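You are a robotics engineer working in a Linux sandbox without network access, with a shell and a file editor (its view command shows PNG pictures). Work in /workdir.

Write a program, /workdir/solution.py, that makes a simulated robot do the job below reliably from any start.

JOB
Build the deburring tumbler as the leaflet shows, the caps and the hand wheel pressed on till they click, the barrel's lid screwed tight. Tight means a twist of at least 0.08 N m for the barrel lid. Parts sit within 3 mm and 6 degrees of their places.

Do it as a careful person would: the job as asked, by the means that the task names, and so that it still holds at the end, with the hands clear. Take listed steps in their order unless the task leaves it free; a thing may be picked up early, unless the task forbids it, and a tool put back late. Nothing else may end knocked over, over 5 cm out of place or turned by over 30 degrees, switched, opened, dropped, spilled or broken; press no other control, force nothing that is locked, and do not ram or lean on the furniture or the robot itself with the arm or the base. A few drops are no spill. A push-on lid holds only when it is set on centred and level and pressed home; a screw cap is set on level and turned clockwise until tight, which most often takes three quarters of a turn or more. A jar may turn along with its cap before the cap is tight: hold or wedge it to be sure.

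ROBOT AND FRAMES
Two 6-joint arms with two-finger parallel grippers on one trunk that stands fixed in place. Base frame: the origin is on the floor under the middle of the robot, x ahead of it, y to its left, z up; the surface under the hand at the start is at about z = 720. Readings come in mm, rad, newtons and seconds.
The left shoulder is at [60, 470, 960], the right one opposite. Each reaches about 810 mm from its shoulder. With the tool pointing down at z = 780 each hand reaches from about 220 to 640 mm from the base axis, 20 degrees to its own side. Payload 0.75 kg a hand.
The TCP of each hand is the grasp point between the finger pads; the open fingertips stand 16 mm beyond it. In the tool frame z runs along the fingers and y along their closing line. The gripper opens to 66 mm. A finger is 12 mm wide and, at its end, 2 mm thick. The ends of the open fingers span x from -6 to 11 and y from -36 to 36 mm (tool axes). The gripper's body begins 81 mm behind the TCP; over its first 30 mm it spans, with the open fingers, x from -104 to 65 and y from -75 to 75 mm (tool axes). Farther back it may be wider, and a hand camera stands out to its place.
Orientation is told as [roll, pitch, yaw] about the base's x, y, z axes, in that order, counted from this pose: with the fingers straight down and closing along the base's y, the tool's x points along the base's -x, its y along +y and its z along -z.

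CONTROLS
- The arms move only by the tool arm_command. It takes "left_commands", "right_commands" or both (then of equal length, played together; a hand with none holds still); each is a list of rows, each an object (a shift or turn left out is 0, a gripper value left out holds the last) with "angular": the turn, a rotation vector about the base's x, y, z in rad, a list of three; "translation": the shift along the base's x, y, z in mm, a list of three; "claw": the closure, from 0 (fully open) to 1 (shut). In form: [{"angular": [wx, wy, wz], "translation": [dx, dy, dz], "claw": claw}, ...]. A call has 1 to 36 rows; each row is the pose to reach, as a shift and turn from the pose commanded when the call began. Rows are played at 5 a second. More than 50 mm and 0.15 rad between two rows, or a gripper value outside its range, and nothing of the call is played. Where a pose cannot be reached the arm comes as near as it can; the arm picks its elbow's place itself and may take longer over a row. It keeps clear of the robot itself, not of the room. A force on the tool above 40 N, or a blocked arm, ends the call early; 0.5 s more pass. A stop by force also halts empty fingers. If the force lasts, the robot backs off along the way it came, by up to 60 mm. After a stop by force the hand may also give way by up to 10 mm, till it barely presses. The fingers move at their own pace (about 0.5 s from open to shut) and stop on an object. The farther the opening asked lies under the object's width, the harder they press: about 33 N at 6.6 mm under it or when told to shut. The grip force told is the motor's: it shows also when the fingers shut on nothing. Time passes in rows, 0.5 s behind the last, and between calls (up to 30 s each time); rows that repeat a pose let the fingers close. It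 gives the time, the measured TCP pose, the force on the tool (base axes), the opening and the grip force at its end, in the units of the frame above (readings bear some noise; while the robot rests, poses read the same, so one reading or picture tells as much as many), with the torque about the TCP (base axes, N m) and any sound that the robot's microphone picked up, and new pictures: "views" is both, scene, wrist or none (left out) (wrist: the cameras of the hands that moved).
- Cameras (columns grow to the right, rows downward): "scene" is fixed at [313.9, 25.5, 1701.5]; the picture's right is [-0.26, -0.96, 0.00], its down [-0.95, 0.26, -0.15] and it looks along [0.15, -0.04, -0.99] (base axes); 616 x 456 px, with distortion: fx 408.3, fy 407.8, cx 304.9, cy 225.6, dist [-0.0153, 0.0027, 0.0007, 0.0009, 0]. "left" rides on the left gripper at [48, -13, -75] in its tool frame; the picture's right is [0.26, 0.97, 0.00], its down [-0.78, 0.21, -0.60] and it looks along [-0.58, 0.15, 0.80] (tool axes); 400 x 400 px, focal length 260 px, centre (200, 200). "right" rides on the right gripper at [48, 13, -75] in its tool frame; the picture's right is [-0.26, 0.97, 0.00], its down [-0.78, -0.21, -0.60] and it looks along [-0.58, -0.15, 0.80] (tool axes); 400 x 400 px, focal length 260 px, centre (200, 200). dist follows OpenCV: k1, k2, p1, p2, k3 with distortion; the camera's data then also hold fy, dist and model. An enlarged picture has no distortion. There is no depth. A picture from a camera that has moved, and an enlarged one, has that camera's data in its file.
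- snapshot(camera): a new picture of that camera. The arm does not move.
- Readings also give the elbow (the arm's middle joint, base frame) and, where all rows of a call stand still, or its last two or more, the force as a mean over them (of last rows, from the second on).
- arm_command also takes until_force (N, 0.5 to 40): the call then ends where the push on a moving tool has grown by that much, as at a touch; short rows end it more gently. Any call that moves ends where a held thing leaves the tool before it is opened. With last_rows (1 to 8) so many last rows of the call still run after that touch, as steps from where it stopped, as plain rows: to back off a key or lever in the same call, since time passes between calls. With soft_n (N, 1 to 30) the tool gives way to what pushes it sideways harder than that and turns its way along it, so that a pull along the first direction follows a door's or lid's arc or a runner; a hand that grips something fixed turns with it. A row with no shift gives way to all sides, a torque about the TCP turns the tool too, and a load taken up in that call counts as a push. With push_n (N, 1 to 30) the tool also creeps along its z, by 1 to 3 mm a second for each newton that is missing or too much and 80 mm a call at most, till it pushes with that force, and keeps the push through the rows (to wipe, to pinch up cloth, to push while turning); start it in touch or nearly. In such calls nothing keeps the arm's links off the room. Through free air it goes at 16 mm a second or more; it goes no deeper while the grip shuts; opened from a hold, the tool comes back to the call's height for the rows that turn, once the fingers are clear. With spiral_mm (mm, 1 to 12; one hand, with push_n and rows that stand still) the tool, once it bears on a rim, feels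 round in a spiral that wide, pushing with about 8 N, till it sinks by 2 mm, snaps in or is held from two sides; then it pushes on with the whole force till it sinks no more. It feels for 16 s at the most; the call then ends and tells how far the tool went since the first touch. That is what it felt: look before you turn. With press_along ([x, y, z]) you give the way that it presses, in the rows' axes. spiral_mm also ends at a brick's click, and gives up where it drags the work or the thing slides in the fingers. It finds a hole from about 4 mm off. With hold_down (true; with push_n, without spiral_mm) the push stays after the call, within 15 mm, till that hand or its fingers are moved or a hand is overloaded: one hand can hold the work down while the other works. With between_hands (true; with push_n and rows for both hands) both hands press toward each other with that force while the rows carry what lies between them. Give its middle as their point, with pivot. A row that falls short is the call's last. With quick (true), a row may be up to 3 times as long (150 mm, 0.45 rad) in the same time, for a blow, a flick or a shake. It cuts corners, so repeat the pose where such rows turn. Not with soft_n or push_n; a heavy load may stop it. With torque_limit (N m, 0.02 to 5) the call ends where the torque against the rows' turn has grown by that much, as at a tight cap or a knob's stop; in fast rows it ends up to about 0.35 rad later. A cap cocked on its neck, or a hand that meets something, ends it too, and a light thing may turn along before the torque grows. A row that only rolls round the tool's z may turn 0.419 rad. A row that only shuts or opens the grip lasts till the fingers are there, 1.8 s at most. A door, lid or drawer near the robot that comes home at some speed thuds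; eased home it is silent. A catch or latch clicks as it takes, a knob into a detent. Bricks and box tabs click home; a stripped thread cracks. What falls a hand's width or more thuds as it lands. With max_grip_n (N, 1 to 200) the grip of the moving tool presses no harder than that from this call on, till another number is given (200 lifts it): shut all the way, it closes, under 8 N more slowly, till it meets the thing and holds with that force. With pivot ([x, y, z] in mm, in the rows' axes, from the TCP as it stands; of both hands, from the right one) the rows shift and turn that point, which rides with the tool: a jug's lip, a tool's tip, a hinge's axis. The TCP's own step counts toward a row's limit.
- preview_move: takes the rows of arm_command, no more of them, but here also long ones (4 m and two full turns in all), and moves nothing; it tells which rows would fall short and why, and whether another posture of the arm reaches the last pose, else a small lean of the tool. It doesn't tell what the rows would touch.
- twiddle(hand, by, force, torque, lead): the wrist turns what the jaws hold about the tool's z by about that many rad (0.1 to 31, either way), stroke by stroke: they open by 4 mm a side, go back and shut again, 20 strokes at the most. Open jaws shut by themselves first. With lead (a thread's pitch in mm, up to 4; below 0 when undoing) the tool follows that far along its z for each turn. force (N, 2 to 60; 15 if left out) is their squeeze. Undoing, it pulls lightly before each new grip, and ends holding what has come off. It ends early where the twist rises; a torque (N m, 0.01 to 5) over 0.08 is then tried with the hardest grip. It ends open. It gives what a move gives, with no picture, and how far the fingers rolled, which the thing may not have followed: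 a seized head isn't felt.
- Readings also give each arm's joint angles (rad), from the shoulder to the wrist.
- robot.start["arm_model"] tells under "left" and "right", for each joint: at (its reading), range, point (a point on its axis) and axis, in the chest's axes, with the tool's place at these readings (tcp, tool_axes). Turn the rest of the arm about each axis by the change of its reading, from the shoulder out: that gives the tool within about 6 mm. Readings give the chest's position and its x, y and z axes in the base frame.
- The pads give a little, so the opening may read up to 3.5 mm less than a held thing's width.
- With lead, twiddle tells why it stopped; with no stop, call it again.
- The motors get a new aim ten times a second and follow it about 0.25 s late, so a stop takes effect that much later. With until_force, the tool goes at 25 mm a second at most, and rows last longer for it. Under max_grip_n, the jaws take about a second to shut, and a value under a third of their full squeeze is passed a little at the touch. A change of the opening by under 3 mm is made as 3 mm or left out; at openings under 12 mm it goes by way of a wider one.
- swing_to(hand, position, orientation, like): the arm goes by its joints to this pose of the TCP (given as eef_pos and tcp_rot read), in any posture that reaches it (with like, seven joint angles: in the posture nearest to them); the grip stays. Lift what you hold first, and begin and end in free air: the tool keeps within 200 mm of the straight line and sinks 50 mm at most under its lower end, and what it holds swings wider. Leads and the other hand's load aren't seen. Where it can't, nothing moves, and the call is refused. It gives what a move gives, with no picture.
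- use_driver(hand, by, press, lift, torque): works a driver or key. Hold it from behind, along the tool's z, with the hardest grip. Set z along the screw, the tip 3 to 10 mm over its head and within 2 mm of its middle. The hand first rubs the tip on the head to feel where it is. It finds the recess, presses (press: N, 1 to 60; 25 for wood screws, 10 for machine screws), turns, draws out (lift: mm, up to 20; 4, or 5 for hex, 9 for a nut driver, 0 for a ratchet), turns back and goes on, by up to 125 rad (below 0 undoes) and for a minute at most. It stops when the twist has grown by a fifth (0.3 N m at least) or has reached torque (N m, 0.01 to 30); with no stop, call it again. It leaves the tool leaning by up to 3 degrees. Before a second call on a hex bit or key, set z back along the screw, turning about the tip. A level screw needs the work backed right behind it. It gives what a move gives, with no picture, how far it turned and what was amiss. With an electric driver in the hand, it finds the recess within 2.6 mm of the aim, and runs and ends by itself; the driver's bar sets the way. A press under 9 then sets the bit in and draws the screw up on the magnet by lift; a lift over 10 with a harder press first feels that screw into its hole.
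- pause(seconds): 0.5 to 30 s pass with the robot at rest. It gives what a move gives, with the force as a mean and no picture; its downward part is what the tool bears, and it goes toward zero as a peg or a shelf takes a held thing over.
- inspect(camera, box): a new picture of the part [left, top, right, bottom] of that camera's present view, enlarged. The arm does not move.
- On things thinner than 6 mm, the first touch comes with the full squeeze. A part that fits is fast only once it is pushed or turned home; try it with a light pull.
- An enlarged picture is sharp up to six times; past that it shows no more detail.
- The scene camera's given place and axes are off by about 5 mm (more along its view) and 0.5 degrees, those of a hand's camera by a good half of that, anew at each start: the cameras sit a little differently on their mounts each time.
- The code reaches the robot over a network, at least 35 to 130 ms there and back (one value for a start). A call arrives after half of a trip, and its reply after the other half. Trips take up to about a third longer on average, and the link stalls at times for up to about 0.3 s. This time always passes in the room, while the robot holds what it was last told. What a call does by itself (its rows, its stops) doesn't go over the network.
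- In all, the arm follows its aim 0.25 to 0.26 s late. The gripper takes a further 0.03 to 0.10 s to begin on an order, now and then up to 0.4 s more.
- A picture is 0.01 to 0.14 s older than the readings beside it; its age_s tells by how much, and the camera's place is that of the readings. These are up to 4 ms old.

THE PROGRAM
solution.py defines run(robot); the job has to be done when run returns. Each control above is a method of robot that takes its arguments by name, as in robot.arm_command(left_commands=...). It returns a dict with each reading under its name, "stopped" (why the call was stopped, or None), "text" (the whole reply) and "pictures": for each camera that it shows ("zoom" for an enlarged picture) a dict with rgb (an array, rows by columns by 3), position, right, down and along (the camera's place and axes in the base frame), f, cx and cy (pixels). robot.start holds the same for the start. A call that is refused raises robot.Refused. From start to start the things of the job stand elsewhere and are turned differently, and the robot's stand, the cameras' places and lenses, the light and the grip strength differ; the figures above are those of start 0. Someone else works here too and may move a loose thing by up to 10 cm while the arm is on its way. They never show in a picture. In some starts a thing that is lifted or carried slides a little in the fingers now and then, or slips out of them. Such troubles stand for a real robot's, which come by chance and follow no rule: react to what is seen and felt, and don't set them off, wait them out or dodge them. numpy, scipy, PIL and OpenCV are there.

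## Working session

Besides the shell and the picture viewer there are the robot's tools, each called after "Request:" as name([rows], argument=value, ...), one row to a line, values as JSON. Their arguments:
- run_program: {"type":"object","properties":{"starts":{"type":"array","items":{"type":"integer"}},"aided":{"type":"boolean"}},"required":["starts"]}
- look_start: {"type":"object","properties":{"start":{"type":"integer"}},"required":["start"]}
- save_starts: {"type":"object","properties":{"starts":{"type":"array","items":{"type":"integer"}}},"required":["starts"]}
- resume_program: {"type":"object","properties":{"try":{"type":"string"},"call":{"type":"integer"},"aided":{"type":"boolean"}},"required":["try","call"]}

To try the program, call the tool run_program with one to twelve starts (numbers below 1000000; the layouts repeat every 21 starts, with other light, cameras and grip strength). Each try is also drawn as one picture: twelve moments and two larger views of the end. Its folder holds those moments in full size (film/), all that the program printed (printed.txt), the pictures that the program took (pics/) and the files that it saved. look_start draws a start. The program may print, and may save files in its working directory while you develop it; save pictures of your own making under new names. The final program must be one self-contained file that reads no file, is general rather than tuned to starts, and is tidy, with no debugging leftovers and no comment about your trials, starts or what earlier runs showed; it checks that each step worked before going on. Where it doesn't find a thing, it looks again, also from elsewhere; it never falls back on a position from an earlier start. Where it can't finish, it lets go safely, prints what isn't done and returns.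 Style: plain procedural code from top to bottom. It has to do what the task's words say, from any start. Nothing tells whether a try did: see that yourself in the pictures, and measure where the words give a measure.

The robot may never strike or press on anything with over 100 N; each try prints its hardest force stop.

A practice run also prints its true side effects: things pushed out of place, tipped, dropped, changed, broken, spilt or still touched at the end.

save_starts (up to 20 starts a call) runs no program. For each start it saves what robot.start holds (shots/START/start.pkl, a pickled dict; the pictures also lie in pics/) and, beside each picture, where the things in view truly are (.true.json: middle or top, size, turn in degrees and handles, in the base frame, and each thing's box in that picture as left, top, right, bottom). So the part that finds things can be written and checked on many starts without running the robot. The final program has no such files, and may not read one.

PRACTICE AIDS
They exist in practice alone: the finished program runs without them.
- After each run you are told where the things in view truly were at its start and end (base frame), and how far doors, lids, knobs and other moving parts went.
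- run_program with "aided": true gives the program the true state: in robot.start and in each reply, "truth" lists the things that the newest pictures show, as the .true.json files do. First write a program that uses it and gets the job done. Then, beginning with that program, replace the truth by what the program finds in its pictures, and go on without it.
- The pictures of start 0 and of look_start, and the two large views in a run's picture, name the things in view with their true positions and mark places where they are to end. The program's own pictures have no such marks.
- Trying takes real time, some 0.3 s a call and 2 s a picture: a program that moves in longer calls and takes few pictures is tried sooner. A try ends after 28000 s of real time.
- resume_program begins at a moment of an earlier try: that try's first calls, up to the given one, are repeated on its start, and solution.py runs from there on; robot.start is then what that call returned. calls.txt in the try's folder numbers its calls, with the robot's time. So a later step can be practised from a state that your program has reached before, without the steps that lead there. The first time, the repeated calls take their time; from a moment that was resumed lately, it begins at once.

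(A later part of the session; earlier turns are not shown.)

Request:
run_program(starts=[234,235,236,237,238,239,240,241,242,243,244,246], aided=true)

```text
start 234: the program ran to its end; ended at 1015 s after 698 calls; force stops 0; side effects: none; picture: runs/057_start234/film.png
truly, at the start (base frame, mm): chip pan middle [430.0, -8.0, 730.0], turned -131.0 degrees; bearing block middle [564.0, 188.0, 743.0], turned -124.0 degrees; bearing block middle [559.0, 124.0, 743.0], turned -124.0 degrees; bearing block middle [494.0, 49.0, 743.0], turned -128.0 degrees; bearing block middle [515.0, 82.0, 743.0], turned -104.0 degrees; drive roller middle [583.0, -188.0, 740.0], turned 138.0 degrees; idle roller middle [627.0, -213.0, 740.0], turned 138.0 degrees; tumbler barrel middle [668.0, -62.0, 769.0], turned 80.0 degrees; bearing cap middle [241.0, -203.0, 726.0], turned -177.0 degrees; bearing cap middle [333.0, -40.0, 726.0], turned -140.0 degrees; bearing cap middle [291.0, -82.0, 726.0], turned -125.0 degrees; bearing cap middle [335.0, -110.0, 726.0], turned -161.0 degrees; hand wheel middle [386.0, -250.0, 729.0], turned 21.0 degrees; barrel lid middle [346.0, -298.0, 727.0], turned 53.0 degrees; leaflet middle [710.0, -328.0, 853.0], turned -135.0 degrees; roller rest middle [608.0, -196.0, 731.0], turned -132.0 degrees
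truly, at the end (base frame, mm): chip pan middle [490.0, -110.0, 740.0], turned -135.0 degrees; bearing block middle [558.0, -74.0, 753.0], turned -135.0 degrees; bearing block middle [456.0, -175.0, 753.0], turned -135.0 degrees; bearing block middle [425.0, -145.0, 753.0], turned -135.0 degrees; bearing block middle [527.0, -44.0, 753.0], turned -135.0 degrees; drive roller middle [469.0, -102.0, 767.0], turned 135.0 degrees; idle roller middle [507.0, -125.0, 767.0], turned 135.0 degrees; tumbler barrel middle [496.0, -106.0, 797.0], turned -45.0 degrees; bearing cap middle [527.0, -44.0, 773.0], turned 45.0 degrees; bearing cap middle [425.0, -145.0, 773.0], turned -135.0 degrees; bearing cap middle [456.0, -175.0, 773.0], turned -135.0 degrees; bearing cap middle [558.0, -74.0, 773.0], turned -135.0 degrees; hand wheel middle [405.0, -165.0, 767.0], turned 135.0 degrees; barrel lid middle [527.0, -74.0, 797.0], turned 135.0 degrees; leaflet middle [710.0, -328.0, 853.0], turned -135.0 degrees; tumbler base middle [491.0, -110.0, 730.0], turned -135.0 degrees
The tumbler is built.

start 235: the program ran to its end; ended at 898 s after 648 calls; force stops 0; side effects: none; picture: runs/057_start235/film.png
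truly, at the start (base frame, mm): chip pan middle [360.0, -35.0, 730.0], turned -137.0 degrees; bearing block middle [620.0, 134.0, 743.0], turned -154.0 degrees; bearing block middle [493.0, 90.0, 743.0], turned -117.0 degrees; bearing block middle [579.0, 100.0, 743.0], turned -120.0 degrees; bearing block middle [550.0, 56.0, 743.0], turned -107.0 degrees; drive roller middle [629.0, -131.0, 740.0], turned 139.0 degrees; idle roller middle [674.0, -155.0, 740.0], turned 139.0 degrees; tumbler barrel middle [634.0, 6.0, 769.0], turned 60.0 degrees; bearing cap middle [288.0, -260.0, 726.0], turned -151.0 degrees; bearing cap middle [291.0, -114.0, 726.0], turned -119.0 degrees; bearing cap middle [298.0, -197.0, 726.0], turned -99.0 degrees; bearing cap middle [385.0, -202.0, 726.0], turned -131.0 degrees; hand wheel middle [543.0, -256.0, 729.0], turned 56.0 degrees; barrel lid middle [419.0, -288.0, 727.0], turned 34.0 degrees; tumbler base middle [491.0, -110.0, 730.0], turned -135.0 degrees; leaflet middle [703.0, -325.0, 853.0], turned -136.0 degrees
truly, at the end (base frame, mm): chip pan middle [492.0, -108.0, 740.0], turned -135.0 degrees; bearing block middle [455.0, -175.0, 753.0], turned -135.0 degrees; bearing block middle [425.0, -146.0, 753.0], turned -135.0 degrees; drive roller middle [468.0, -103.0, 767.0], turned 135.0 degrees; idle roller middle [505.0, -124.0, 767.0], turned 135.0 degrees; tumbler barrel middle [643.0, 11.0, 769.0], turned 62.0 degrees; bearing cap middle [527.0, -45.0, 773.0], turned 45.0 degrees; bearing cap middle [425.0, -146.0, 773.0], turned -135.0 degrees; bearing cap middle [455.0, -175.0, 773.0], turned -135.0 degrees; bearing cap middle [557.0, -73.0, 773.0], turned -135.0 degrees; hand wheel middle [405.0, -166.0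, 767.0], turned -45.0 degrees; barrel lid middle [419.0, -288.0, 727.0], turned 34.0 degrees; leaflet middle [703.0, -325.0, 853.0], turned -136.0 degrees; tumbler base middle [491.0, -110.0, 730.0], turned -135.0 degrees
Trouble: the barrel is not between the fingers
Trouble: the barrel is not between the fingers
Trouble: the barrel is not between the fingers
Trouble: the barrel is not between the fingers
Trouble: the barrel is not between the fingers
Trouble: the barrel is not between the fingers
Not done: barrel, lid

start 236: the program ran to its end; ended at 1033 s after 756 calls; force stops 0; side effects: none; picture: runs/057_start236/film.png
truly, at the start (base frame, mm): chip pan middle [426.0, 12.0, 730.0], turned -134.0 degrees; bearing block middle [562.0, 150.0, 743.0], turned -115.0 degrees; bearing block middle [519.0, 102.0, 743.0], turned -143.0 degrees; bearing block middle [601.0, 116.0, 743.0], turned -137.0 degrees; bearing block middle [541.0, 60.0, 743.0], turned -129.0 degrees; drive roller middle [587.0, -165.0, 740.0], turned 137.0 degrees; idle roller middle [631.0, -192.0, 740.0], turned 137.0 degrees; tumbler barrel middle [658.0, 15.0, 769.0], turned 77.0 degrees; bearing cap middle [244.0, -158.0, 726.0], turned -144.0 degrees; bearing cap middle [282.0, -89.0, 726.0], turned -124.0 degrees; bearing cap middle [326.0, -209.0, 726.0], turned -115.0 degrees; bearing cap middle [346.0, -128.0, 726.0], turned -148.0 degrees; hand wheel middle [500.0, -274.0, 729.0], turned 75.0 degrees; barrel lid middle [349.0, -287.0, 727.0], turned 76.0 degrees; tumbler base middle [491.0, -110.0, 730.0], turned -135.0 degrees; leaflet middle [684.0, -344.0, 853.0], turned -134.0 degrees
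truly, at the end (base frame, mm): chip pan middle [490.0, -110.0, 740.0], turned -135.0 degrees; bearing block middle [558.0, -74.0, 753.0], turned -135.0 degrees; bearing block middle [527.0, -44.0, 753.0], turned -135.0 degrees; bearing block middle [425.0, -145.0, 753.0], turned -135.0 degrees; bearing block middle [456.0, -175.0, 753.0], turned -135.0 degrees; drive roller middle [469.0, -102.0, 767.0], turned 135.0 degrees; idle roller middle [507.0, -125.0, 767.0], turned -45.0 degrees; tumbler barrel middle [495.0, -105.0, 797.0], turned -44.0 degrees; bearing cap middle [456.0, -175.0, 773.0], turned 45.0 degrees; bearing cap middle [425.0, -145.0, 773.0], turned -135.0 degrees; bearing cap middle [558.0, -74.0, 773.0], turned 45.0 degrees; bearing cap middle [527.0, -44.0, 773.0], turned -135.0 degrees; hand wheel middle [405.0, -165.0, 767.0], turned 135.0 degrees; barrel lid middle [527.0, -74.0, 797.0], turned 135.0 degrees; leaflet middle [684.0, -344.0, 853.0], turned -134.0 degrees; tumbler base middle [491.0, -110.0, 730.0], turned -135.0 degrees
The tumbler is built.

start 237: the program ran to its end; ended at 1025 s after 750 calls; force stops 0; side effects: none; picture: runs/057_start237/film.png
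truly, at the start (base frame, mm): chip pan middle [417.0, -20.0, 730.0], turned -123.0 degrees; bearing block middle [522.0, 30.0, 743.0], turned -127.0 degrees; bearing block middle [533.0, 120.0, 743.0], turned -133.0 degrees; bearing block middle [623.0, 96.0, 743.0], turned -122.0 degrees; bearing block middle [583.0, -10.0, 743.0], turned -129.0 degrees; drive roller middle [566.0, -197.0, 740.0], turned 140.0 degrees; idle roller middle [611.0, -221.0, 740.0], turned 140.0 degrees; tumbler barrel middle [649.0, -44.0, 769.0], turned 34.0 degrees; bearing cap middle [251.0, -231.0, 726.0], turned -123.0 degrees; bearing cap middle [349.0, -80.0, 726.0], turned -97.0 degrees; bearing cap middle [313.0, -193.0, 726.0], turned -141.0 degrees; bearing cap middle [346.0, -149.0, 726.0], turned -168.0 degrees; hand wheel middle [396.0, -236.0, 729.0], turned 59.0 degrees; barrel lid middle [344.0, -277.0, 727.0], turned 71.0 degrees; tumbler base middle [491.0, -110.0, 730.0], turned -135.0 degrees; roller rest middle [592.0, -204.0, 731.0], turned -130.0 degrees
truly, at the end (base frame, mm): chip pan middle [491.0, -108.0, 740.0], turned -135.0 degrees; bearing block middle [527.0, -44.0, 753.0], turned -135.0 degrees; bearing block middle [558.0, -74.0, 753.0], turned -135.0 degrees; bearing block middle [456.0, -176.0, 753.0], turned -135.0 degrees; bearing block middle [425.0, -146.0, 753.0], turned -135.0 degrees; drive roller middle [468.0, -102.0, 767.0], turned 135.0 degrees; idle roller middle [507.0, -124.0, 767.0], turned 135.0 degrees; tumbler barrel middle [495.0, -106.0, 797.0], turned 135.0 degrees; bearing cap middle [456.0, -176.0, 773.0], turned -135.0 degrees; bearing cap middle [425.0, -146.0, 773.0], turned -135.0 degrees; bearing cap middle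 [558.0, -74.0, 773.0], turned -135.0 degrees; bearing cap middle [527.0, -44.0, 773.0], turned -135.0 degrees; hand wheel middle [405.0, -165.0, 767.0], turned 135.0 degrees; barrel lid middle [527.0, -75.0, 797.0], turned 135.0 degrees; roller rest middle [592.0, -205.0, 731.0], turned -131.0 degrees; leaflet middle [710.0, -328.0, 853.0], turned -135.0 degrees
The tumbler is built.

start 238: the program ran to its end; ended at 1053 s after 747 calls; force stops 0; side effects: none; picture: runs/057_start238/film.png
truly, at the start (base frame, mm): chip pan middle [427.0, 27.0, 730.0], turned -140.0 degrees; bearing block middle [595.0, 145.0, 743.0], turned -112.0 degrees; bearing block middle [539.0, 115.0, 743.0], turned -132.0 degrees; bearing block middle [637.0, 100.0, 743.0], turned -150.0 degrees; bearing block middle [584.0, 45.0, 743.0], turned -135.0 degrees; drive roller middle [563.0, -203.0, 740.0], turned 149.0 degrees; idle roller middle [611.0, -219.0, 740.0], turned 149.0 degrees; tumbler barrel middle [662.0, -75.0, 769.0], turned 22.0 degrees; bearing cap middle [266.0, -222.0, 726.0], turned -143.0 degrees; bearing cap middle [363.0, -75.0, 726.0], turned -118.0 degrees; bearing cap middle [290.0, -179.0, 726.0], turned -160.0 degrees; bearing cap middle [331.0, -208.0, 726.0], turned -142.0 degrees; hand wheel middle [375.0, -259.0, 729.0], turned 55.0 degrees; barrel lid middle [400.0, -333.0, 727.0], turned 34.0 degrees; leaflet middle [710.0, -328.0, 853.0], turned -135.0 degrees; roller rest middle [589.0, -206.0, 731.0], turned -121.0 degrees
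truly, at the end (base frame, mm): chip pan middle [491.0, -109.0, 740.0], turned -135.0 degrees; bearing block middle [456.0, -175.0, 753.0], turned -135.0 degrees; bearing block middle [558.0, -74.0, 753.0], turned -135.0 degrees; bearing block middle [527.0, -44.0, 753.0], turned -135.0 degrees; bearing block middle [425.0, -146.0, 753.0], turned -135.0 degrees; drive roller middle [469.0, -102.0, 767.0], turned 135.0 degrees; idle roller middle [506.0, -125.0, 767.0], turned -45.0 degrees; tumbler barrel middle [495.0, -106.0, 797.0], turned 135.0 degrees; bearing cap middle [527.0, -44.0, 773.0], turned 45.0 degrees; bearing cap middle [425.0, -146.0, 773.0], turned -135.0 degrees; bearing cap middle [456.0, -175.0, 773.0], turned -135.0 degrees; bearing cap middle [558.0, -74.0, 773.0], turned -135.0 degrees; hand wheel middle [405.0, -165.0, 767.0], turned 135.0 degrees; barrel lid middle [527.0, -74.0, 797.0], turned 135.0 degrees; roller rest middle [589.0, -205.0, 731.0], turned -121.0 degrees; leaflet middle [710.0, -328.0, 853.0], turned -135.0 degrees
The tumbler is built.

start 239: the program ran to its end; ended at 1182 s after 794 calls; force stops 0; side effects: none; picture: runs/057_start239/film.png
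truly, at the start (base frame, mm): chip pan middle [436.0, 8.0, 730.0], turned -133.0 degrees; bearing block middle [599.0, 143.0, 743.0], turned -146.0 degrees; bearing block middle [481.0, 91.0, 743.0], turned -134.0 degrees; bearing block middle [543.0, 134.0, 743.0], turned -161.0 degrees; bearing block middle [584.0, 78.0, 743.0], turned -155.0 degrees; drive roller middle [607.0, -130.0, 740.0], turned 137.0 degrees; idle roller middle [652.0, -156.0, 740.0], turned 137.0 degrees; tumbler barrel middle [614.0, -3.0, 769.0], turned 31.0 degrees; bearing cap middle [242.0, -186.0, 726.0], turned -140.0 degrees; bearing cap middle [343.0, -42.0, 726.0], turned -150.0 degrees; bearing cap middle [390.0, -309.0, 726.0], turned -119.0 degrees; bearing cap middle [330.0, -153.0, 726.0], turned -155.0 degrees; hand wheel middle [377.0, -240.0, 729.0], turned 27.0 degrees; barrel lid middle [514.0, -294.0, 727.0], turned 31.0 degrees; tumbler base middle [491.0, -110.0, 730.0], turned -135.0 degrees; roller rest middle [633.0, -138.0, 731.0], turned -133.0 degrees
truly, at the end (base frame, mm): chip pan middle [490.0, -110.0, 740.0], turned -135.0 degrees; bearing block middle [456.0, -175.0, 753.0], turned -135.0 degrees; bearing block middle [558.0, -74.0, 753.0], turned -135.0 degrees; bearing block middle [527.0, -43.0, 753.0], turned -135.0 degrees; bearing block middle [426.0, -145.0, 753.0], turned -135.0 degrees; drive roller middle [469.0, -101.0, 767.0], turned 135.0 degrees; idle roller middle [507.0, -124.0, 767.0], turned 135.0 degrees; tumbler barrel middle [495.0, -106.0, 797.0], turned 135.0 degrees; bearing cap middle [456.0, -175.0, 773.0], turned 45.0 degrees; bearing cap middle [426.0, -145.0, 773.0], turned -135.0 degrees; bearing cap middle [558.0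, -74.0, 773.0], turned 45.0 degrees; bearing cap middle [527.0, -43.0, 773.0], turned -135.0 degrees; hand wheel middle [406.0, -165.0, 767.0], turned 135.0 degrees; barrel lid middle [527.0, -74.0, 797.0], turned 135.0 degrees; leaflet middle [699.0, -324.0, 853.0], turned -136.0 degrees; tumbler base middle [491.0, -110.0, 730.0], turned -135.0 degrees
Trouble: the lid is not where it was
The tumbler is built.

start 240: the program ran to its end; ended at 1019 s after 744 calls; force stops 0; side effects: none; picture: runs/057_start240/film.png
truly, at the start (base frame, mm): chip pan middle [375.0, -38.0, 730.0], turned -149.0 degrees; bearing block middle [568.0, 115.0, 743.0], turned -160.0 degrees; bearing block middle [455.0, 80.0, 743.0], turned -139.0 degrees; bearing block middle [546.0, 16.0, 743.0], turned -127.0 degrees; bearing block middle [628.0, -33.0, 743.0], turned -157.0 degrees; drive roller middle [603.0, -135.0, 740.0], turned 131.0 degrees; idle roller middle [643.0, -166.0, 740.0], turned 131.0 degrees; tumbler barrel middle [648.0, 40.0, 769.0], turned 35.0 degrees; bearing cap middle [243.0, -228.0, 726.0], turned -135.0 degrees; bearing cap middle [261.0, -119.0, 726.0], turned -92.0 degrees; bearing cap middle [314.0, -274.0, 726.0], turned -122.0 degrees; bearing cap middle [348.0, -176.0, 726.0], turned -150.0 degrees; hand wheel middle [398.0, -236.0, 729.0], turned 65.0 degrees; barrel lid middle [396.0, -336.0, 727.0], turned 32.0 degrees; tumbler base middle [491.0, -110.0, 730.0], turned -135.0 degrees; leaflet middle [724.0, -294.0, 853.0], turned -136.0 degrees
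truly, at the end (base frame, mm): chip pan middle [491.0, -109.0, 740.0], turned -135.0 degrees; bearing block middle [527.0, -43.0, 753.0], turned -135.0 degrees; bearing block middle [558.0, -74.0, 753.0], turned -135.0 degrees; bearing block middle [456.0, -175.0, 753.0], turned -135.0 degrees; bearing block middle [426.0, -145.0, 753.0], turned -135.0 degrees; drive roller middle [469.0, -102.0, 767.0], turned 135.0 degrees; idle roller middle [507.0, -124.0, 767.0], turned -45.0 degrees; tumbler barrel middle [495.0, -105.0, 798.0], turned 135.0 degrees; bearing cap middle [456.0, -175.0, 773.0], turned 45.0 degrees; bearing cap middle [426.0, -145.0, 773.0], turned -135.0 degrees; bearing cap middle [558.0, -74.0, 773.0], turned 45.0 degrees; bearing cap middle [527.0, -43.0, 773.0], turned -135.0 degrees; hand wheel middle [406.0, -165.0, 767.0], turned 135.0 degrees; barrel lid middle [527.0, -74.0, 797.0], turned 135.0 degrees; tumbler base middle [491.0, -110.0, 730.0], turned -135.0 degrees; leaflet middle [724.0, -294.0, 853.0], turned -136.0 degrees
The tumbler is built.

start 241: the program ran to its end; ended at 1055 s after 759 calls; force stops 0; side effects: none; picture: runs/057_start241/film.png
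truly, at the start (base frame, mm): chip pan middle [379.0, -39.0, 730.0], turned -122.0 degrees; bearing block middle [468.0, 96.0, 743.0], turned -137.0 degrees; bearing block middle [593.0, 14.0, 743.0], turned -158.0 degrees; bearing block middle [551.0, 114.0, 743.0], turned -90.0 degrees; bearing block middle [507.0, 73.0, 743.0], turned -108.0 degrees; drive roller middle [617.0, -143.0, 740.0], turned 126.0 degrees; idle roller middle [656.0, -177.0, 740.0], turned 126.0 degrees; tumbler barrel middle [666.0, 59.0, 769.0], turned 63.0 degrees; bearing cap middle [232.0, -142.0, 726.0], turned -141.0 degrees; bearing cap middle [276.0, -111.0, 726.0], turned -127.0 degrees; bearing cap middle [366.0, -222.0, 726.0], turned -155.0 degrees; bearing cap middle [343.0, -149.0, 726.0], turned -128.0 degrees; hand wheel middle [485.0, -251.0, 729.0], turned 44.0 degrees; barrel lid middle [381.0, -330.0, 727.0], turned 28.0 degrees; tumbler base middle [491.0, -110.0, 730.0], turned -135.0 degrees; leaflet middle [710.0, -328.0, 853.0], turned -135.0 degrees
truly, at the end (base frame, mm): chip pan middle [491.0, -109.0, 740.0], turned -135.0 degrees; bearing block middle [558.0, -74.0, 753.0], turned -135.0 degrees; bearing block middle [425.0, -145.0, 753.0], turned -135.0 degrees; bearing block middle [456.0, -176.0, 753.0], turned -135.0 degrees; bearing block middle [527.0, -44.0, 753.0], turned -135.0 degrees; drive roller middle [469.0, -102.0, 767.0], turned 135.0 degrees; idle roller middle [507.0, -125.0, 767.0], turned 135.0 degrees; tumbler barrel middle [496.0, -105.0, 797.0], turned -44.0 degrees; bearing cap middle [425.0, -145.0, 773.0], turned 45.0 degrees; bearing cap middle [456.0, -176.0, 773.0], turned -135.0 degrees; bearing cap middle [558.0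, -74.0, 773.0], turned -135.0 degrees; bearing cap middle [527.0, -44.0, 773.0], turned -135.0 degrees; hand wheel middle [405.0, -165.0, 767.0], turned 135.0 degrees; barrel lid middle [528.0, -73.0, 797.0], turned 135.0 degrees; leaflet middle [710.0, -328.0, 853.0], turned -135.0 degrees; tumbler base middle [491.0, -110.0, 730.0], turned -135.0 degrees
The tumbler is built.

start 242: the program ran to its end; ended at 1063 s after 743 calls; force stops 0; side effects: none; picture: runs/057_start242/film.png
truly, at the start (base frame, mm): chip pan middle [418.0, 5.0, 730.0], turned -124.0 degrees; bearing block middle [480.0, 73.0, 743.0], turned -101.0 degrees; bearing block middle [549.0, 118.0, 743.0], turned -135.0 degrees; bearing block middle [588.0, 93.0, 743.0], turned -111.0 degrees; bearing block middle [524.0, 25.0, 743.0], turned -136.0 degrees; drive roller middle [568.0, -199.0, 740.0], turned 144.0 degrees; idle roller middle [615.0, -220.0, 740.0], turned 144.0 degrees; tumbler barrel middle [642.0, -56.0, 769.0], turned 16.0 degrees; bearing cap middle [336.0, -76.0, 726.0], turned -165.0 degrees; bearing cap middle [269.0, -134.0, 726.0], turned -156.0 degrees; bearing cap middle [406.0, -213.0, 726.0], turned -160.0 degrees; bearing cap middle [312.0, -179.0, 726.0], turned -124.0 degrees; hand wheel middle [353.0, -254.0, 729.0], turned 36.0 degrees; barrel lid middle [439.0, -292.0, 727.0], turned 73.0 degrees; tumbler base middle [491.0, -110.0, 730.0], turned -135.0 degrees; roller rest middle [594.0, -205.0, 731.0], turned -126.0 degrees
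truly, at the end (base frame, mm): chip pan middle [490.0, -109.0, 740.0], turned -135.0 degrees; bearing block middle [558.0, -74.0, 753.0], turned -135.0 degrees; bearing block middle [527.0, -44.0, 753.0], turned -135.0 degrees; bearing block middle [456.0, -176.0, 753.0], turned -135.0 degrees; bearing block middle [425.0, -145.0, 753.0], turned -135.0 degrees; drive roller middle [469.0, -102.0, 767.0], turned 135.0 degrees; idle roller middle [507.0, -125.0, 767.0], turned 135.0 degrees; tumbler barrel middle [495.0, -106.0, 797.0], turned 135.0 degrees; bearing cap middle [456.0, -176.0, 773.0], turned -135.0 degrees; bearing cap middle [425.0, -145.0, 773.0], turned 45.0 degrees; bearing cap middle [558.0, -74.0, 773.0], turned -135.0 degrees; bearing cap middle [527.0, -44.0, 773.0], turned -135.0 degrees; hand wheel middle [405.0, -165.0, 767.0], turned 135.0 degrees; barrel lid middle [527.0, -75.0, 797.0], turned 135.0 degrees; roller rest middle [594.0, -205.0, 731.0], turned -126.0 degrees; leaflet middle [710.0, -328.0, 853.0], turned -135.0 degrees
The tumbler is built.

start 243: the program ran to its end; ended at 1170 s after 857 calls; force stops 0; side effects: none; picture: runs/057_start243/film.png
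truly, at the start (base frame, mm): chip pan middle [456.0, 26.0, 730.0], turned -136.0 degrees; bearing block middle [639.0, 121.0, 743.0], turned -109.0 degrees; bearing block middle [520.0, 108.0, 743.0], turned -116.0 degrees; bearing block middle [569.0, -11.0, 743.0], turned -120.0 degrees; bearing block middle [602.0, -37.0, 743.0], turned -127.0 degrees; drive roller middle [554.0, -189.0, 740.0], turned 132.0 degrees; idle roller middle [596.0, -219.0, 740.0], turned 132.0 degrees; tumbler barrel middle [692.0, -47.0, 769.0], turned 76.0 degrees; bearing cap middle [275.0, -171.0, 726.0], turned -164.0 degrees; bearing cap middle [321.0, -104.0, 726.0], turned -148.0 degrees; bearing cap middle [278.0, -244.0, 726.0], turned -167.0 degrees; bearing cap middle [335.0, -158.0, 726.0], turned -140.0 degrees; hand wheel middle [386.0, -227.0, 729.0], turned 66.0 degrees; barrel lid middle [458.0, -339.0, 727.0], turned 57.0 degrees; tumbler base middle [491.0, -110.0, 730.0], turned -135.0 degrees; roller rest middle [579.0, -200.0, 731.0], turned -138.0 degrees
truly, at the end (base frame, mm): chip pan middle [491.0, -109.0, 740.0], turned -135.0 degrees; bearing block middle [527.0, -43.0, 753.0], turned -135.0 degrees; bearing block middle [558.0, -74.0, 753.0], turned -135.0 degrees; bearing block middle [426.0, -145.0, 753.0], turned -135.0 degrees; bearing block middle [456.0, -175.0, 753.0], turned -135.0 degrees; drive roller middle [468.0, -102.0, 767.0], turned 135.0 degrees; idle roller middle [507.0, -125.0, 767.0], turned -45.0 degrees; tumbler barrel middle [495.0, -106.0, 797.0], turned -45.0 degrees; bearing cap middle [456.0, -175.0, 773.0], turned -135.0 degrees; bearing cap middle [426.0, -145.0, 773.0], turned -135.0 degrees; bearing cap middle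 [558.0, -74.0, 773.0], turned 45.0 degrees; bearing cap middle [527.0, -43.0, 773.0], turned -135.0 degrees; hand wheel middle [405.0, -165.0, 767.0], turned 135.0 degrees; barrel lid middle [527.0, -74.0, 797.0], turned 135.0 degrees; leaflet middle [691.0, -334.0, 853.0], turned -137.0 degrees; roller rest middle [579.0, -200.0, 731.0], turned -138.0 degrees
Trouble: the block 2 has slid in the fingers
Trouble: the barrel is not where it was
The tumbler is built.

start 244: the program ran to its end; ended at 1065 s after 770 calls; force stops 0; side effects: none; picture: runs/057_start244/film.png
truly, at the start (base frame, mm): chip pan middle [397.0, -32.0, 730.0], turned -144.0 degrees; bearing block middle [571.0, 183.0, 743.0], turned -96.0 degrees; bearing block middle [507.0, 125.0, 743.0], turned -148.0 degrees; bearing block middle [605.0, 127.0, 743.0], turned -120.0 degrees; bearing block middle [567.0, 97.0, 743.0], turned -105.0 degrees; drive roller middle [625.0, -139.0, 740.0], turned 152.0 degrees; idle roller middle [674.0, -152.0, 740.0], turned 152.0 degrees; tumbler barrel middle [667.0, 21.0, 769.0], turned 27.0 degrees; bearing cap middle [238.0, -227.0, 726.0], turned -125.0 degrees; bearing cap middle [307.0, -66.0, 726.0], turned -136.0 degrees; bearing cap middle [272.0, -124.0, 726.0], turned -153.0 degrees; bearing cap middle [342.0, -110.0, 726.0], turned -162.0 degrees; hand wheel middle [352.0, -267.0, 729.0], turned 38.0 degrees; barrel lid middle [473.0, -331.0, 727.0], turned 66.0 degrees; tumbler base middle [491.0, -110.0, 730.0], turned -135.0 degrees; leaflet middle [710.0, -328.0, 853.0], turned -135.0 degrees
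truly, at the end (base frame, mm): chip pan middle [491.0, -108.0, 740.0], turned -135.0 degrees; bearing block middle [527.0, -44.0, 753.0], turned -135.0 degrees; bearing block middle [557.0, -74.0, 753.0], turned -135.0 degrees; bearing block middle [425.0, -146.0, 753.0], turned -135.0 degrees; bearing block middle [455.0, -176.0, 753.0], turned -135.0 degrees; drive roller middle [468.0, -102.0, 767.0], turned 135.0 degrees; idle roller middle [507.0, -125.0, 767.0], turned -45.0 degrees; tumbler barrel middle [495.0, -106.0, 797.0], turned 135.0 degrees; bearing cap middle [557.0, -74.0, 773.0], turned -135.0 degrees; bearing cap middle [425.0, -146.0, 773.0], turned -135.0 degrees; bearing cap middle [455.0, -176.0, 773.0], turned 45.0 degrees; bearing cap middle [527.0, -44.0, 773.0], turned -135.0 degrees; hand wheel middle [405.0, -165.0, 767.0], turned 135.0 degrees; barrel lid middle [527.0, -74.0, 797.0], turned 135.0 degrees; leaflet middle [710.0, -328.0, 853.0], turned -135.0 degrees; tumbler base middle [491.0, -110.0, 730.0], turned -135.0 degrees
The tumbler is built.

start 246: the program ran to its end; ended at 1118 s after 813 calls; force stops 0; side effects: none; picture: runs/057_start246/film.png
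truly, at the start (base frame, mm): chip pan middle [448.0, 50.0, 730.0], turned -133.0 degrees; bearing block middle [658.0, 114.0, 743.0], turned -159.0 degrees; bearing block middle [516.0, 139.0, 743.0], turned -152.0 degrees; bearing block middle [555.0, 107.0, 743.0], turned -126.0 degrees; bearing block middle [619.0, 1.0, 743.0], turned -169.0 degrees; drive roller middle [620.0, -142.0, 740.0], turned 150.0 degrees; idle roller middle [668.0, -158.0, 740.0], turned 150.0 degrees; tumbler barrel middle [677.0, 37.0, 769.0], turned 36.0 degrees; bearing cap middle [263.0, -153.0, 726.0], turned -122.0 degrees; bearing cap middle [297.0, -108.0, 726.0], turned -104.0 degrees; bearing cap middle [284.0, -255.0, 726.0], turned -166.0 degrees; bearing cap middle [388.0, -74.0, 726.0], turned -145.0 degrees; hand wheel middle [383.0, -236.0, 729.0], turned 75.0 degrees; barrel lid middle [539.0, -292.0, 727.0], turned 20.0 degrees; leaflet middle [710.0, -328.0, 853.0], turned -135.0 degrees; tumbler base middle [491.0, -110.0, 730.0], turned -135.0 degrees
truly, at the end (base frame, mm): chip pan middle [490.0, -110.0, 740.0], turned -135.0 degrees; bearing block middle [425.0, -145.0, 753.0], turned -135.0 degrees; bearing block middle [527.0, -44.0, 753.0], turned -135.0 degrees; bearing block middle [456.0, -176.0, 753.0], turned -135.0 degrees; bearing block middle [558.0, -74.0, 753.0], turned -135.0 degrees; drive roller middle [468.0, -102.0, 767.0], turned 135.0 degrees; idle roller middle [506.0, -125.0, 767.0], turned -45.0 degrees; tumbler barrel middle [494.0, -106.0, 797.0], turned 135.0 degrees; bearing cap middle [456.0, -176.0, 773.0], turned 45.0 degrees; bearing cap middle [425.0, -145.0, 773.0], turned -135.0 degrees; bearing cap middle [558.0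, -74.0, 773.0], turned 45.0 degrees; bearing cap middle [527.0, -44.0, 773.0], turned -135.0 degrees; hand wheel middle [405.0, -165.0, 767.0], turned 135.0 degrees; barrel lid middle [526.0, -74.0, 797.0], turned 135.0 degrees; leaflet middle [710.0, -328.0, 853.0], turned -135.0 degrees; tumbler base middle [491.0, -110.0, 730.0], turned -135.0 degrees
Trouble: the lid is no longer where it was
The tumbler is built.
```

```bash
cd /workdir && grep -n "==== take barrel" runs/057_start235/dev.txt | head -3; awk '/==== take barrel/{f=1} f' runs/057_start235/dev.txt | cut -c1-230 | head -70
```

```text
400:[537] ==== take barrel left True 56 3.3 [-182.66   19.63   -0.02    0.03    0.08 -102.93]
419:[554] ==== take barrel left True 56 3.4 [-185.36   20.35   -0.02    0.04    0.07  -83.75]
441:[573] ==== take barrel left True 56 3.5 [-186.48   21.74   -0.01    0.01   -0.    -19.85]
[537] ==== take barrel left True 56 3.3 [-182.66   19.63   -0.02    0.03    0.08 -102.93]
[540]   obs left 259 barrel 0.88 [ 3.34  3.73  0.46  0.17 -0.16  0.17] sd [1.06 1.22 0.84 0.28 0.29 0.35]
[545]   obs left 259 barrel 0.26 [ 0. -0. -0.  0. -0. -0.] sd [0.81 0.77 0.6  0.24 0.26 0.34]
[546] TROUBLE the barrel is not between the fingers
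[551]   obs scene 1603 base 0.64 [-0.02  0.15  0.23 -0.    0.02 -0.05] sd [0.8  0.82 0.85 0.12 0.11 0.43]
[552]   obs scene 1603 wheel 0.88 [-0.91 -0.32  0.14 -0.16  0.16  0.05] sd [0.48 0.52 0.82 0.51 0.51 0.51]
[552] in place wheel 0.8800743229468018 0.32 [ 91.88 -21.39  47.4   -0.04  89.77   0.04]
[552]   obs scene 1603 cap 2 0.63 [-0.39 -0.01  0.06 -0.03  0.16 -0.31] sd [0.43 0.46 0.87 0.51 0.51 0.51]
[552] in place cap 2 0.6337958735124171 0.12 [ 72.29 -21.26  47.04  -0.09  -0.14  -0.31]
[552]   obs scene 1603 cap 4 0.79 [-0.46 -0.1   0.1  -0.41 -0.08  0.  ] sd [0.43 0.45 0.87 0.51 0.51 0.51]
[552] in place cap 4 0.7913934605955126 0.15 [72.4  20.77 47.07  0.34 -0.23  0.01]
[552]   obs scene 1603 cap 3 0.86 [-0.27 -0.57  0.27  0.23  0.32  0.32] sd [0.44 0.45 0.91 0.51 0.51 0.51]
[552] in place cap 3 0.8572798102864203 0.22 [-71.41 -20.77  47.22  -0.38  -0.08   0.31]
[552]   obs scene 1603 cap 1 0.98 [ 0.03  0.07  0.06 -0.76 -0.4  -0.21] sd [0.43 0.47 0.91 0.51 0.51 0.51]
[552] in place cap 1 0.9834697362096124 0.14 [-72.07  20.99  47.03   0.82  -0.25  -0.21]
[553]   obs scene 2777 barrel 0.89 [ 0.29 -0.78  0.05  0.   -0.01 -0.  ] sd [0.85 0.91 0.85 0.11 0.1  0.21]
[554]   obs scene 2777 lid 0.91 [ 0.01 -0.01 -0.02 -0.    0.   -0.  ] sd [0.13 0.32 0.71 0.09 0.09 0.21]
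[554] survey [('barrel', '[-185.36   20.35   -0.02    0.04    0.07  -83.75]'), ('lid', '[ 176.9    74.57    0.01    0.01    0.01 -148.59]')]
[554] checkpoint 12barrel_554
[554] ==== take barrel left True 56 3.4 [-185.36   20.35   -0.02    0.04    0.07  -83.75]
[556]   obs left 259 barrel 0.88 [ 2.2   1.8   0.69  0.01 -0.04  0.08] sd [1.01 1.1  0.81 0.28 0.28 0.35]
[561]   obs left 259 barrel 0.18 [ 0. -0. -0. -0. -0.  0.] sd [0.84 0.8  0.62 0.24 0.26 0.34]
[562] TROUBLE the barrel is not between the fingers
[566]   obs scene 1603 base 0.64 [ 0.    0.04  0.12 -0.    0.01  0.  ] sd [0.71 0.73 0.67 0.09 0.09 0.41]
[567]   obs scene 1603 wheel 0.88 [-0.88 -0.31  0.12 -0.16  0.16  0.04] sd [0.48 0.51 0.72 0.51 0.51 0.51]
[567] in place wheel 0.8766330136497197 0.31 [ 91.84 -21.38  47.39  -0.03  89.77   0.04]
[567]   obs scene 1603 cap 2 0.63 [-0.36 -0.01  0.04 -0.05  0.15 -0.32] sd [0.42 0.45 0.78 0.51 0.51 0.51]
[567] in place cap 2 0.6338136211757163 0.11 [ 72.26 -21.23  47.03  -0.07  -0.14  -0.31]
[567]   obs scene 1603 cap 4 0.79 [-0.43 -0.09  0.09 -0.43 -0.07  0.03] sd [0.43 0.44 0.78 0.51 0.51 0.51]
[567] in place cap 4 0.7862957384558603 0.15 [72.37 20.78 47.07  0.35 -0.25  0.04]
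[567]   obs scene 1603 cap 3 0.86 [-0.26 -0.6   0.25  0.2   0.3   0.27] sd [0.44 0.44 0.8  0.51 0.51 0.51]
[567] in place cap 3 0.8572912585202662 0.23 [-71.4  -20.75  47.22  -0.35  -0.08   0.27]
[567]   obs scene 1603 cap 1 0.98 [ 0.04  0.06  0.05 -0.8  -0.44 -0.2 ] sd [0.42 0.46 0.8  0.51 0.51 0.51]
[567] in place cap 1 0.9832215121102941 0.15 [-72.07  20.99  47.03   0.88  -0.24  -0.2 ]
[568]   obs scene 2777 lid 0.91 [-0.01 -0.01 -0.02 -0.    0.   -0.  ] sd [0.13 0.29 0.63 0.09 0.09 0.21]
[572]   obs left 259 base 0.86 [-1.02  0.41 -0.52  0.09  0.02 -0.16] sd [1.4  1.04 1.39 0.27 0.28 0.32]
[573] track barrel 2 1.19 [np.float64(1.65), np.float64(1.65), np.float64(1.64), np.float64(1.64), np.float64(1.65), np.float64(1.64), np.float64(1.64), np.float64(1.64), np.float64(1.64), np.float64(1.64)]
[573] track barrel 2 0.62 [np.float64(0.49), np.float64(0.66), np.float64(0.58), np.float64(0.53), np.float64(0.44), np.float64(0.64), np.float64(0.54), np.float64(0.46), np.float64(0.46), np.float64(0.45)]
[573] tracked barrel 1.65 [-186.48   21.74   -0.01    0.01   -0.    -19.85] TRUE tumbler barrel [-187.4   20.5   49. ] yaw 61.0 tilt 0 base [491.0, -110.0, 730.0] -135.0
[573] survey [('barrel', '[-186.48   21.74   -0.01    0.01   -0.    -19.85]'), ('lid', '[ 176.86   74.59    0.01    0.01    0.02 -148.59]')]
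[573] checkpoint 12barrel_573
[573] ==== take barrel left True 56 3.5 [-186.48   21.74   -0.01    0.01   -0.    -19.85]
[575]   obs left 259 barrel 0.89 [ 1.31  2.51  0.42  0.03 -0.01  0.1 ] sd [1.89 2.08 0.79 0.27 0.28 3.02]
[580]   obs left 259 barrel 0.21 [ 0. -0. -0. -0.  0.  0.] sd [0.84 0.8  0.61 0.24 0.26 3.02]
[581] TROUBLE the barrel is not between the fingers
[585]   obs scene 1603 base 0.63 [ 0.01  0.02  0.08 -0.    0.01 -0.  ] sd [0.71 0.72 0.6  0.09 0.09 0.41]
[586]   obs scene 1603 wheel 0.88 [-0.84 -0.31  0.11 -0.17  0.17  0.04] sd [0.48 0.5  0.67 0.51 0.51 0.51]
[586] in place wheel 0.8832362837207705 0.3 [ 91.81 -21.36  47.39  -0.03  89.76   0.03]
[586]   obs scene 1603 cap 2 0.63 [-0.33 -0.01  0.04 -0.05  0.16 -0.29] sd [0.42 0.45 0.74 0.51 0.51 0.51]
[586] in place cap 2 0.6327558950653694 0.1 [ 72.24 -21.22  47.03  -0.07  -0.15  -0.29]
[586]   obs scene 1603 cap 4 0.78 [-0.39 -0.09  0.08 -0.42 -0.08  0.04] sd [0.43 0.44 0.74 0.51 0.51 0.51]
[586] in place cap 4 0.7799607581999429 0.13 [72.34 20.8  47.06  0.35 -0.24  0.04]
[586]   obs scene 1603 cap 3 0.86 [-0.27 -0.59  0.25  0.22  0.32  0.28] sd [0.44 0.44 0.76 0.51 0.51 0.51]
[586] in place cap 3 0.8572542945230968 0.23 [-71.39 -20.77  47.22  -0.38  -0.08   0.28]
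[586]   obs scene 1603 cap 1 0.98 [ 0.03  0.07  0.04 -0.78 -0.42 -0.18] sd [0.42 0.45 0.76 0.51 0.51 0.51]
[586] in place cap 1 0.9848428423801828 0.15 [-72.07  20.98  47.02   0.85  -0.25  -0.18]
[587]   obs scene 2777 lid 0.91 [ 0.   -0.   -0.02 -0.    0.    0.  ] sd [0.13 0.27 0.57 0.09 0.09 0.2 ]
[591]   obs left 259 base 0.79 [-0.08  0.18 -0.49  0.07 -0.01 -0.02] sd [1.31 1.01 1.33 0.27 0.27 0.31]
[592] track barrel 2 1.2 [np.float64(1.65), np.float64(1.66), np.float64(1.66), np.float64(1.66), np.float64(1.66), np.float64(1.66), np.float64(1.65), np.float64(1.65), np.float64(1.66), np.float64(1.65)]
[592] track barrel 2 0.67 [np.float64(0.53), np.float64(0.7), np.float64(0.35), np.float64(0.52), np.float64(0.46), np.float64(0.57), np.float64(0.42), np.float64(0.44), np.float64(0.57), np.float64(0.35)]
[592] tracked barrel 1.66 [-187.75   22.55   -0.01    0.01   -0.     33.25] TRUE tumbler barrel [-189.5   21.2   49. ] yaw 62.0 tilt 0 base [491.0, -110.0, 730.0] -135.0
[592] survey [('barrel', '[-187.75   22.55   -0.01    0.01   -0.     33.25]'), ('lid', '[ 176.81   74.61    0.01    0.01    0.02 -148.53]')]
[592] checkpoint 12barrel_592
[592] ==== take barrel left True 56 3.6 [-187.75   22.55   -0.01    0.01   -0.     33.25]
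[594]   obs left 259 barrel 0.88 [ 1.88  2.42  0.57  0.01 -0.02  0.08] sd [1.87 2.01 0.78 0.27 0.27 3.02]
[599]   obs left 259 barrel 0.22 [ 0. -0. -0. -0.  0.  0.] sd [0.86 0.82 0.62 0.24 0.26 3.02]
[600] TROUBLE the barrel is not between the fingers
[604]   obs scene 1603 base 0.63 [ 0.02  0.03  0.05 -0.    0.01  0.01] sd [0.71 0.72 0.54 0.09 0.09 0.41]
[605]   obs scene 1603 wheel 0.89 [-0.83 -0.31  0.11 -0.17  0.17  0.04] sd [0.48 0.5  0.64 0.51 0.51 0.51]
[605] in place wheel 0.8854897552343941 0.3 [ 91.81 -21.35  47.39  -0.03  89.76   0.03]
```

```bash
cd /workdir && cat src/i_handling.py
```

```text
# ---------------------------------------------------------------- picking up and putting down

def loose_parts():
    return [name for name in PARTS if name in S.things and S.things[name].shape and name not in S.fitted
            and not carrier(name)]


def hand_view(hand):
    view = snapshot(hand)
    observe(view, hand + " fingers")
    return view


def check_table():
    """Makes sure that the scene camera shows no bare wood where a thing should stand; it tells of each spot once."""
    view = scene_view(apply(place("base"), WORK_AREA))
    built = sum(outline(view, S.things[name].shape, place(name)) for name in S.fitted)
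    for name in ["base"] + loose_parts():
        inside = outline(view, S.things[name].shape, place(name))
        scale = view.focal / norm(middle(name) - view.place[:3, 3])
        bare = likeness(view, "wood")[grown(1 - inside, 4 * scale) + built == 0]
        if len(bare) < 60 * scale ** 2 or bare.sum() < min(0.9 * len(bare), 1000 * scale ** 2) \
                or any(norm(spot - middle(name)) < 8 for spot in S.doubted):
            continue
        share = observe(view, name)
        if share is not None and share < 0.35:
            S.doubted.append(middle(name))
            raise Trouble(f"the {name} is no longer where it was")


def pushes(name, *sizes):
    """Upsets of a part that lies on something: for each size, a shift (mm) and a turn (degrees)."""
    upright = kind(name) in ROUND and abs(place(name)[2, 2]) > 0.7
    return [stirred(name, spread([shift, shift, 0], [0, 0, 0 if upright else angle])) for shift, angle in sizes]


def aim_at(hand, name):
    """Looks at a part before the fingers; it may have been pushed a little."""
    before = middle(name)
    share = observe(hand_view(hand), name, 0.45, pushes(name, (1.5, 2), (6, 7))) or 0
    if share < (0.45 if norm(middle(name) - before) < 7 else 0.7):
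        raise Trouble(f"the {name} is not where it was")


def grasp(name, hand, grip):
    """Shuts the fingers on a part, after a last look at it.  Gives the pose in which the part was."""
    travel(hand, backed(place(name) @ grip.approach, 40), claw=0.0)
    S.mishaps[name] += 1
    aim_at(hand, name)
    check_table()
    set_claw(hand, grip.opening)
    move(hand, backed(place(name) @ grip.approach, 28))
    move(hand, place(name) @ grip.approach, 10)
    trim(hand, place(name) @ grip.approach)
    if not seen(hand_view(hand), name, 0.3) or norm(difference(place(name) @ grip.approach, place(hand))[:3]) > 4:
        move(hand, backed(place(hand), 40))
        raise Trouble(f"the {name} is not between the fingers")
    origin = place(name) @ grip.approach @ inverse(grip.tool)
    shut(hand, grip.width, 18 if name == "barrel" else 200)
    hold(hand, name, grip)
    S.mishaps[name] = 0
    return origin


def take(plan):
    say("==== take", plan.name, plan.hand, plan.detour, plan.grip.width, round(plan.effort, 1), inbase(plan.name))
    if plan.hand != S.busy:
        park(S.busy)
        S.busy = plan.hand
    relabel(plan.name, plan.taken)
    plan.origin = grasp(plan.name, plan.hand, plan.grip)
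    S.carried[plan.hand] = plan
    move(plan.hand, shifted(place(plan.hand), Z * 30))
    find_held(plan.name, hand_view(plan.hand))


def hold(hand, name, grip):
    """The part now rides in the hand, centred and squared by the fingers."""
    adopt(name, hand)
    thing, ideal = S.things[name], inverse(grip.tool)
    spot = apply(grip.tool, PAD)
    rotation = turn(Y * turn_vector(thing.local[:3, :3] @ ideal[:3, :3].T)[1]) @ ideal[:3, :3]
    thing.local = pose(apply(thing.local, spot) * [1, 0, 1] - rotation @ spot, rotation)
    about_pads = lever(thing.local, PAD)
    rows = np.zeros((6, len(S.covariance)))
    rows[:, thing.slot] = np.linalg.inv(about_pads) @ np.diag([1, 0, 1, 0, 1, 0]) @ about_pads
    rewrite(name, rows)
    shake(name, spread([0.4, 0.2, 0.4], [0.4, 0.7, 0.4]))


def shaken(name, sigma, slide=np.zeros(6)):
    """The covariance of a held part's move about the pads, by this much in the tool's axes."""
    root = np.linalg.solve(lever(S.things[name].local, PAD), np.c_[np.diag(sigma), slide])
    return root @ root.T


def shake(name, sigma):
    S.covariance[S.things[name].slot, S.things[name].slot] += shaken(name, sigma)


def find_held(name, view):
    """Looks at a held part, which may have slid in the fingers.  Tells whether it found it."""
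    hand = carrier(name)
    if S.arms[hand].width < 5:
        raise Trouble(f"the {name} has slipped out of the fingers")
    down = np.r_[place(hand)[2, :3] * [1, 0, 1], 0, 0, 0]
    found = seen(view, name, 0.5, [shaken(name, spread([shift, 0.1, shift], [0.2, swing, 0.2]), down * slide)
                                   for shift, slide, swing in ((0.4, 1.5, 1.5), (1.5, 3, 4), (2, 8, 15))])
    say("hold", name, found, fmt(difference(S.things[name].local, inverse(S.carried[hand].grip.tool))))
    return found


def check_hold(name, view):
    """Makes sure that a part is still held well enough to be fitted."""
    if not find_held(name, view):
        raise Trouble(f"the {name} is not seen in the fingers as it was taken")
    slid = S.things[name].local @ S.carried[carrier(name)].grip.tool
    across, _, outward = apply(slid, PAD) - PAD
    if outward > 5.5 or abs(across) > 8 or norm(turn_vector(slid[:3, :3])) > (20 if name == "barrel" else 12) * DEG:
        raise Trouble(f"the {name} has slid in the fingers")


def tool_for(name, goal):
    """The pose of the hand that brings its part to the goal."""
    return goal @ inverse(place(name)) @ place(carrier(name))


def let_go(name, parent, opening):
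    """Opens the fingers and backs away."""
    hand = carrier(name)
    relax(hand)
    set_claw(hand, opening)
    adopt(name, parent)
    S.carried.pop(hand, None)
    move(hand, backed(place(hand), 35))


def put_down(name, spot):
    """Sets a held part down at a pose, and looks at it."""
    hand = carrier(name)
    travel(hand, shifted(tool_for(name, spot), Z * 25))
    find_held(name, hand_view(hand))
    goal = tool_for(name, spot)
    move(hand, shifted(goal, Z * 4), 10)
    trim(hand, shifted(goal, Z * 4), 2.0)
    move(hand, shifted(goal, Z * -1), 3)
    press(hand, [shifted(goal, Z * -2)], -2 * Z, place(name)[:3, 3])
    let_go(name, "table", S.carried[hand].grip.opening)
    put(name, "table", pose(np.r_[place(name)[:2, 3], spot[2, 3]], spot[:3, :3]), spread([0.5, 0.5, 0.03], 0.03))
    S.mishaps[name] = 2
    aim_at(hand, name)
    S.mishaps[name] = 0


def put_back(plan):
    """Sets a held part down where it was taken, or else wherever the hand can."""
    name, hand = plan.name, plan.hand
    if S.arms[hand].width < 5:
        raise Trouble("it has slipped out of the fingers")
    move(hand, shifted(place(hand), 18 * (place("base")[:3, :3] @ plan.step.way if plan.step else Z)))
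    find_held(name, hand_view(hand))
    for rest in [None] + RESTS[kind(name)]:
        for spot in [plan.origin] if rest is None else [stage for _, stages in free_spots(name, rest) for stage in stages]:
            effort, side = easiest(hand, name, spot, inverse(S.things[name].local), plan.grip.width + 5)
            if effort < np.inf:
                return put_down(name, spot @ side)
    put_down(name, plan.origin)


def fetch(hand, names, goal):
    """Takes one of the parts with a grip that reaches the goal, moving it nearer or turning it first if need be."""
    plan = choose_way(hand, names, goal)
    for _ in range(5):
        take(plan)
        if not plan.detour:
            return plan
        put_down(plan.name, plan.goal)
        plan = choose_fitting(hand, plan.name, place(plan.name), goal) or choose_way(hand, [plan.name], goal)
    raise Trouble(f"no grip takes the {plan.name} to its place")


def view_from(hand, point, azimuth, spin, distance):
    """Takes a hand to where its camera looks at the point.  Tells whether there is such a pose."""
    for tilt in np.arange(0, 0.8, 0.1):
        tool = gaze(hand, point, aimed(bearing(hand, point) + azimuth, tilt, spin), distance)
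        if easy_posture(hand, tool, 580) is not None and min(hand_gaps(tool, 66, obstacles(hand))) > 25:
            travel(hand, tool, claw=0.0)
            return True
    return False


def mount_camera(view, hand):
    """Places a hand's camera by the fingers in its picture: they are dark within their outline and not beyond it."""
    view.place, shape, fits = place(hand + " camera"), S.things[hand + " fingers"].shape, []
    level = cv2.GaussianBlur(view.image.max(2), (0, 0), 1.2)
    dark = ramp(level / np.percentile(level, 80), 0.7, 0.5).astype(np.float32)
    points, tangents, inward, weight = visible_edges(view, shape, place(hand), [])
    normals = edge_geometry(view, points, tangents, inward, place(hand)[:3, 3])[1]

    def contrast(spots, reach):
        pixels = project(view, spots)
        return (lookup(dark, pixels - reach * normals) - lookup(dark, pixels + reach * normals)) @ weight / weight.sum()

    shifts = np.mgrid[-12:13, -12:13, -15:16].reshape(3, -1).T @ place(hand)[:3, :3].T
    scores = contrast(points + shifts[:, None], 3)
    for _ in range(10):
        shift = shifts[scores.argmax()]
        scores[np.linalg.norm(shifts - shift, axis=1) < 2.2] = -1
        frame = shifted(place(hand), shift)
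        errors = lever(frame, frame[:3, 3]) * spread(1.2, 0.3)
        change, _, share, _ = match(view, shape, frame, errors @ errors.T)
        frame = nudged(frame, change)
        fits.append((share + contrast(apply(frame @ inverse(place(hand)), points[None]), 2)[0], frame))
    settle(hand + " camera", hand, inverse(max(fits, key=lambda fit: fit[0])[1]) @ view.place, spread(1.5, 0.3))


def calibrate(hand):
    """Learns the arm's and its camera's errors from several views of the base.

    The first fit is a long step, so it only serves as the start of a second one.
    """
    good = 0
    for azimuth, spin, distance in ((0, 0, 270), (0.5, 0, 215), (-0.5, 0, 215), (0, 0.3, 200)):
        if view_from(hand, apply(place("base"), [0, 0, 20]), azimuth, spin, distance):
            view = snapshot(hand)
            if not good:
                mount_camera(view, hand)
                balance_colours(view)
                covariance = S.covariance.copy()
                observe(view, "base")
                S.covariance = covariance
            observe(view, hand + " fingers")
            good += seen(view, "base")
            if good and "leaflet" not in S.things:
                find_leaflet(view, 120)
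    if good < 2:
        raise Trouble(f"the {hand} camera does not see the base where it was")
    S.calibrated.add(hand)
```

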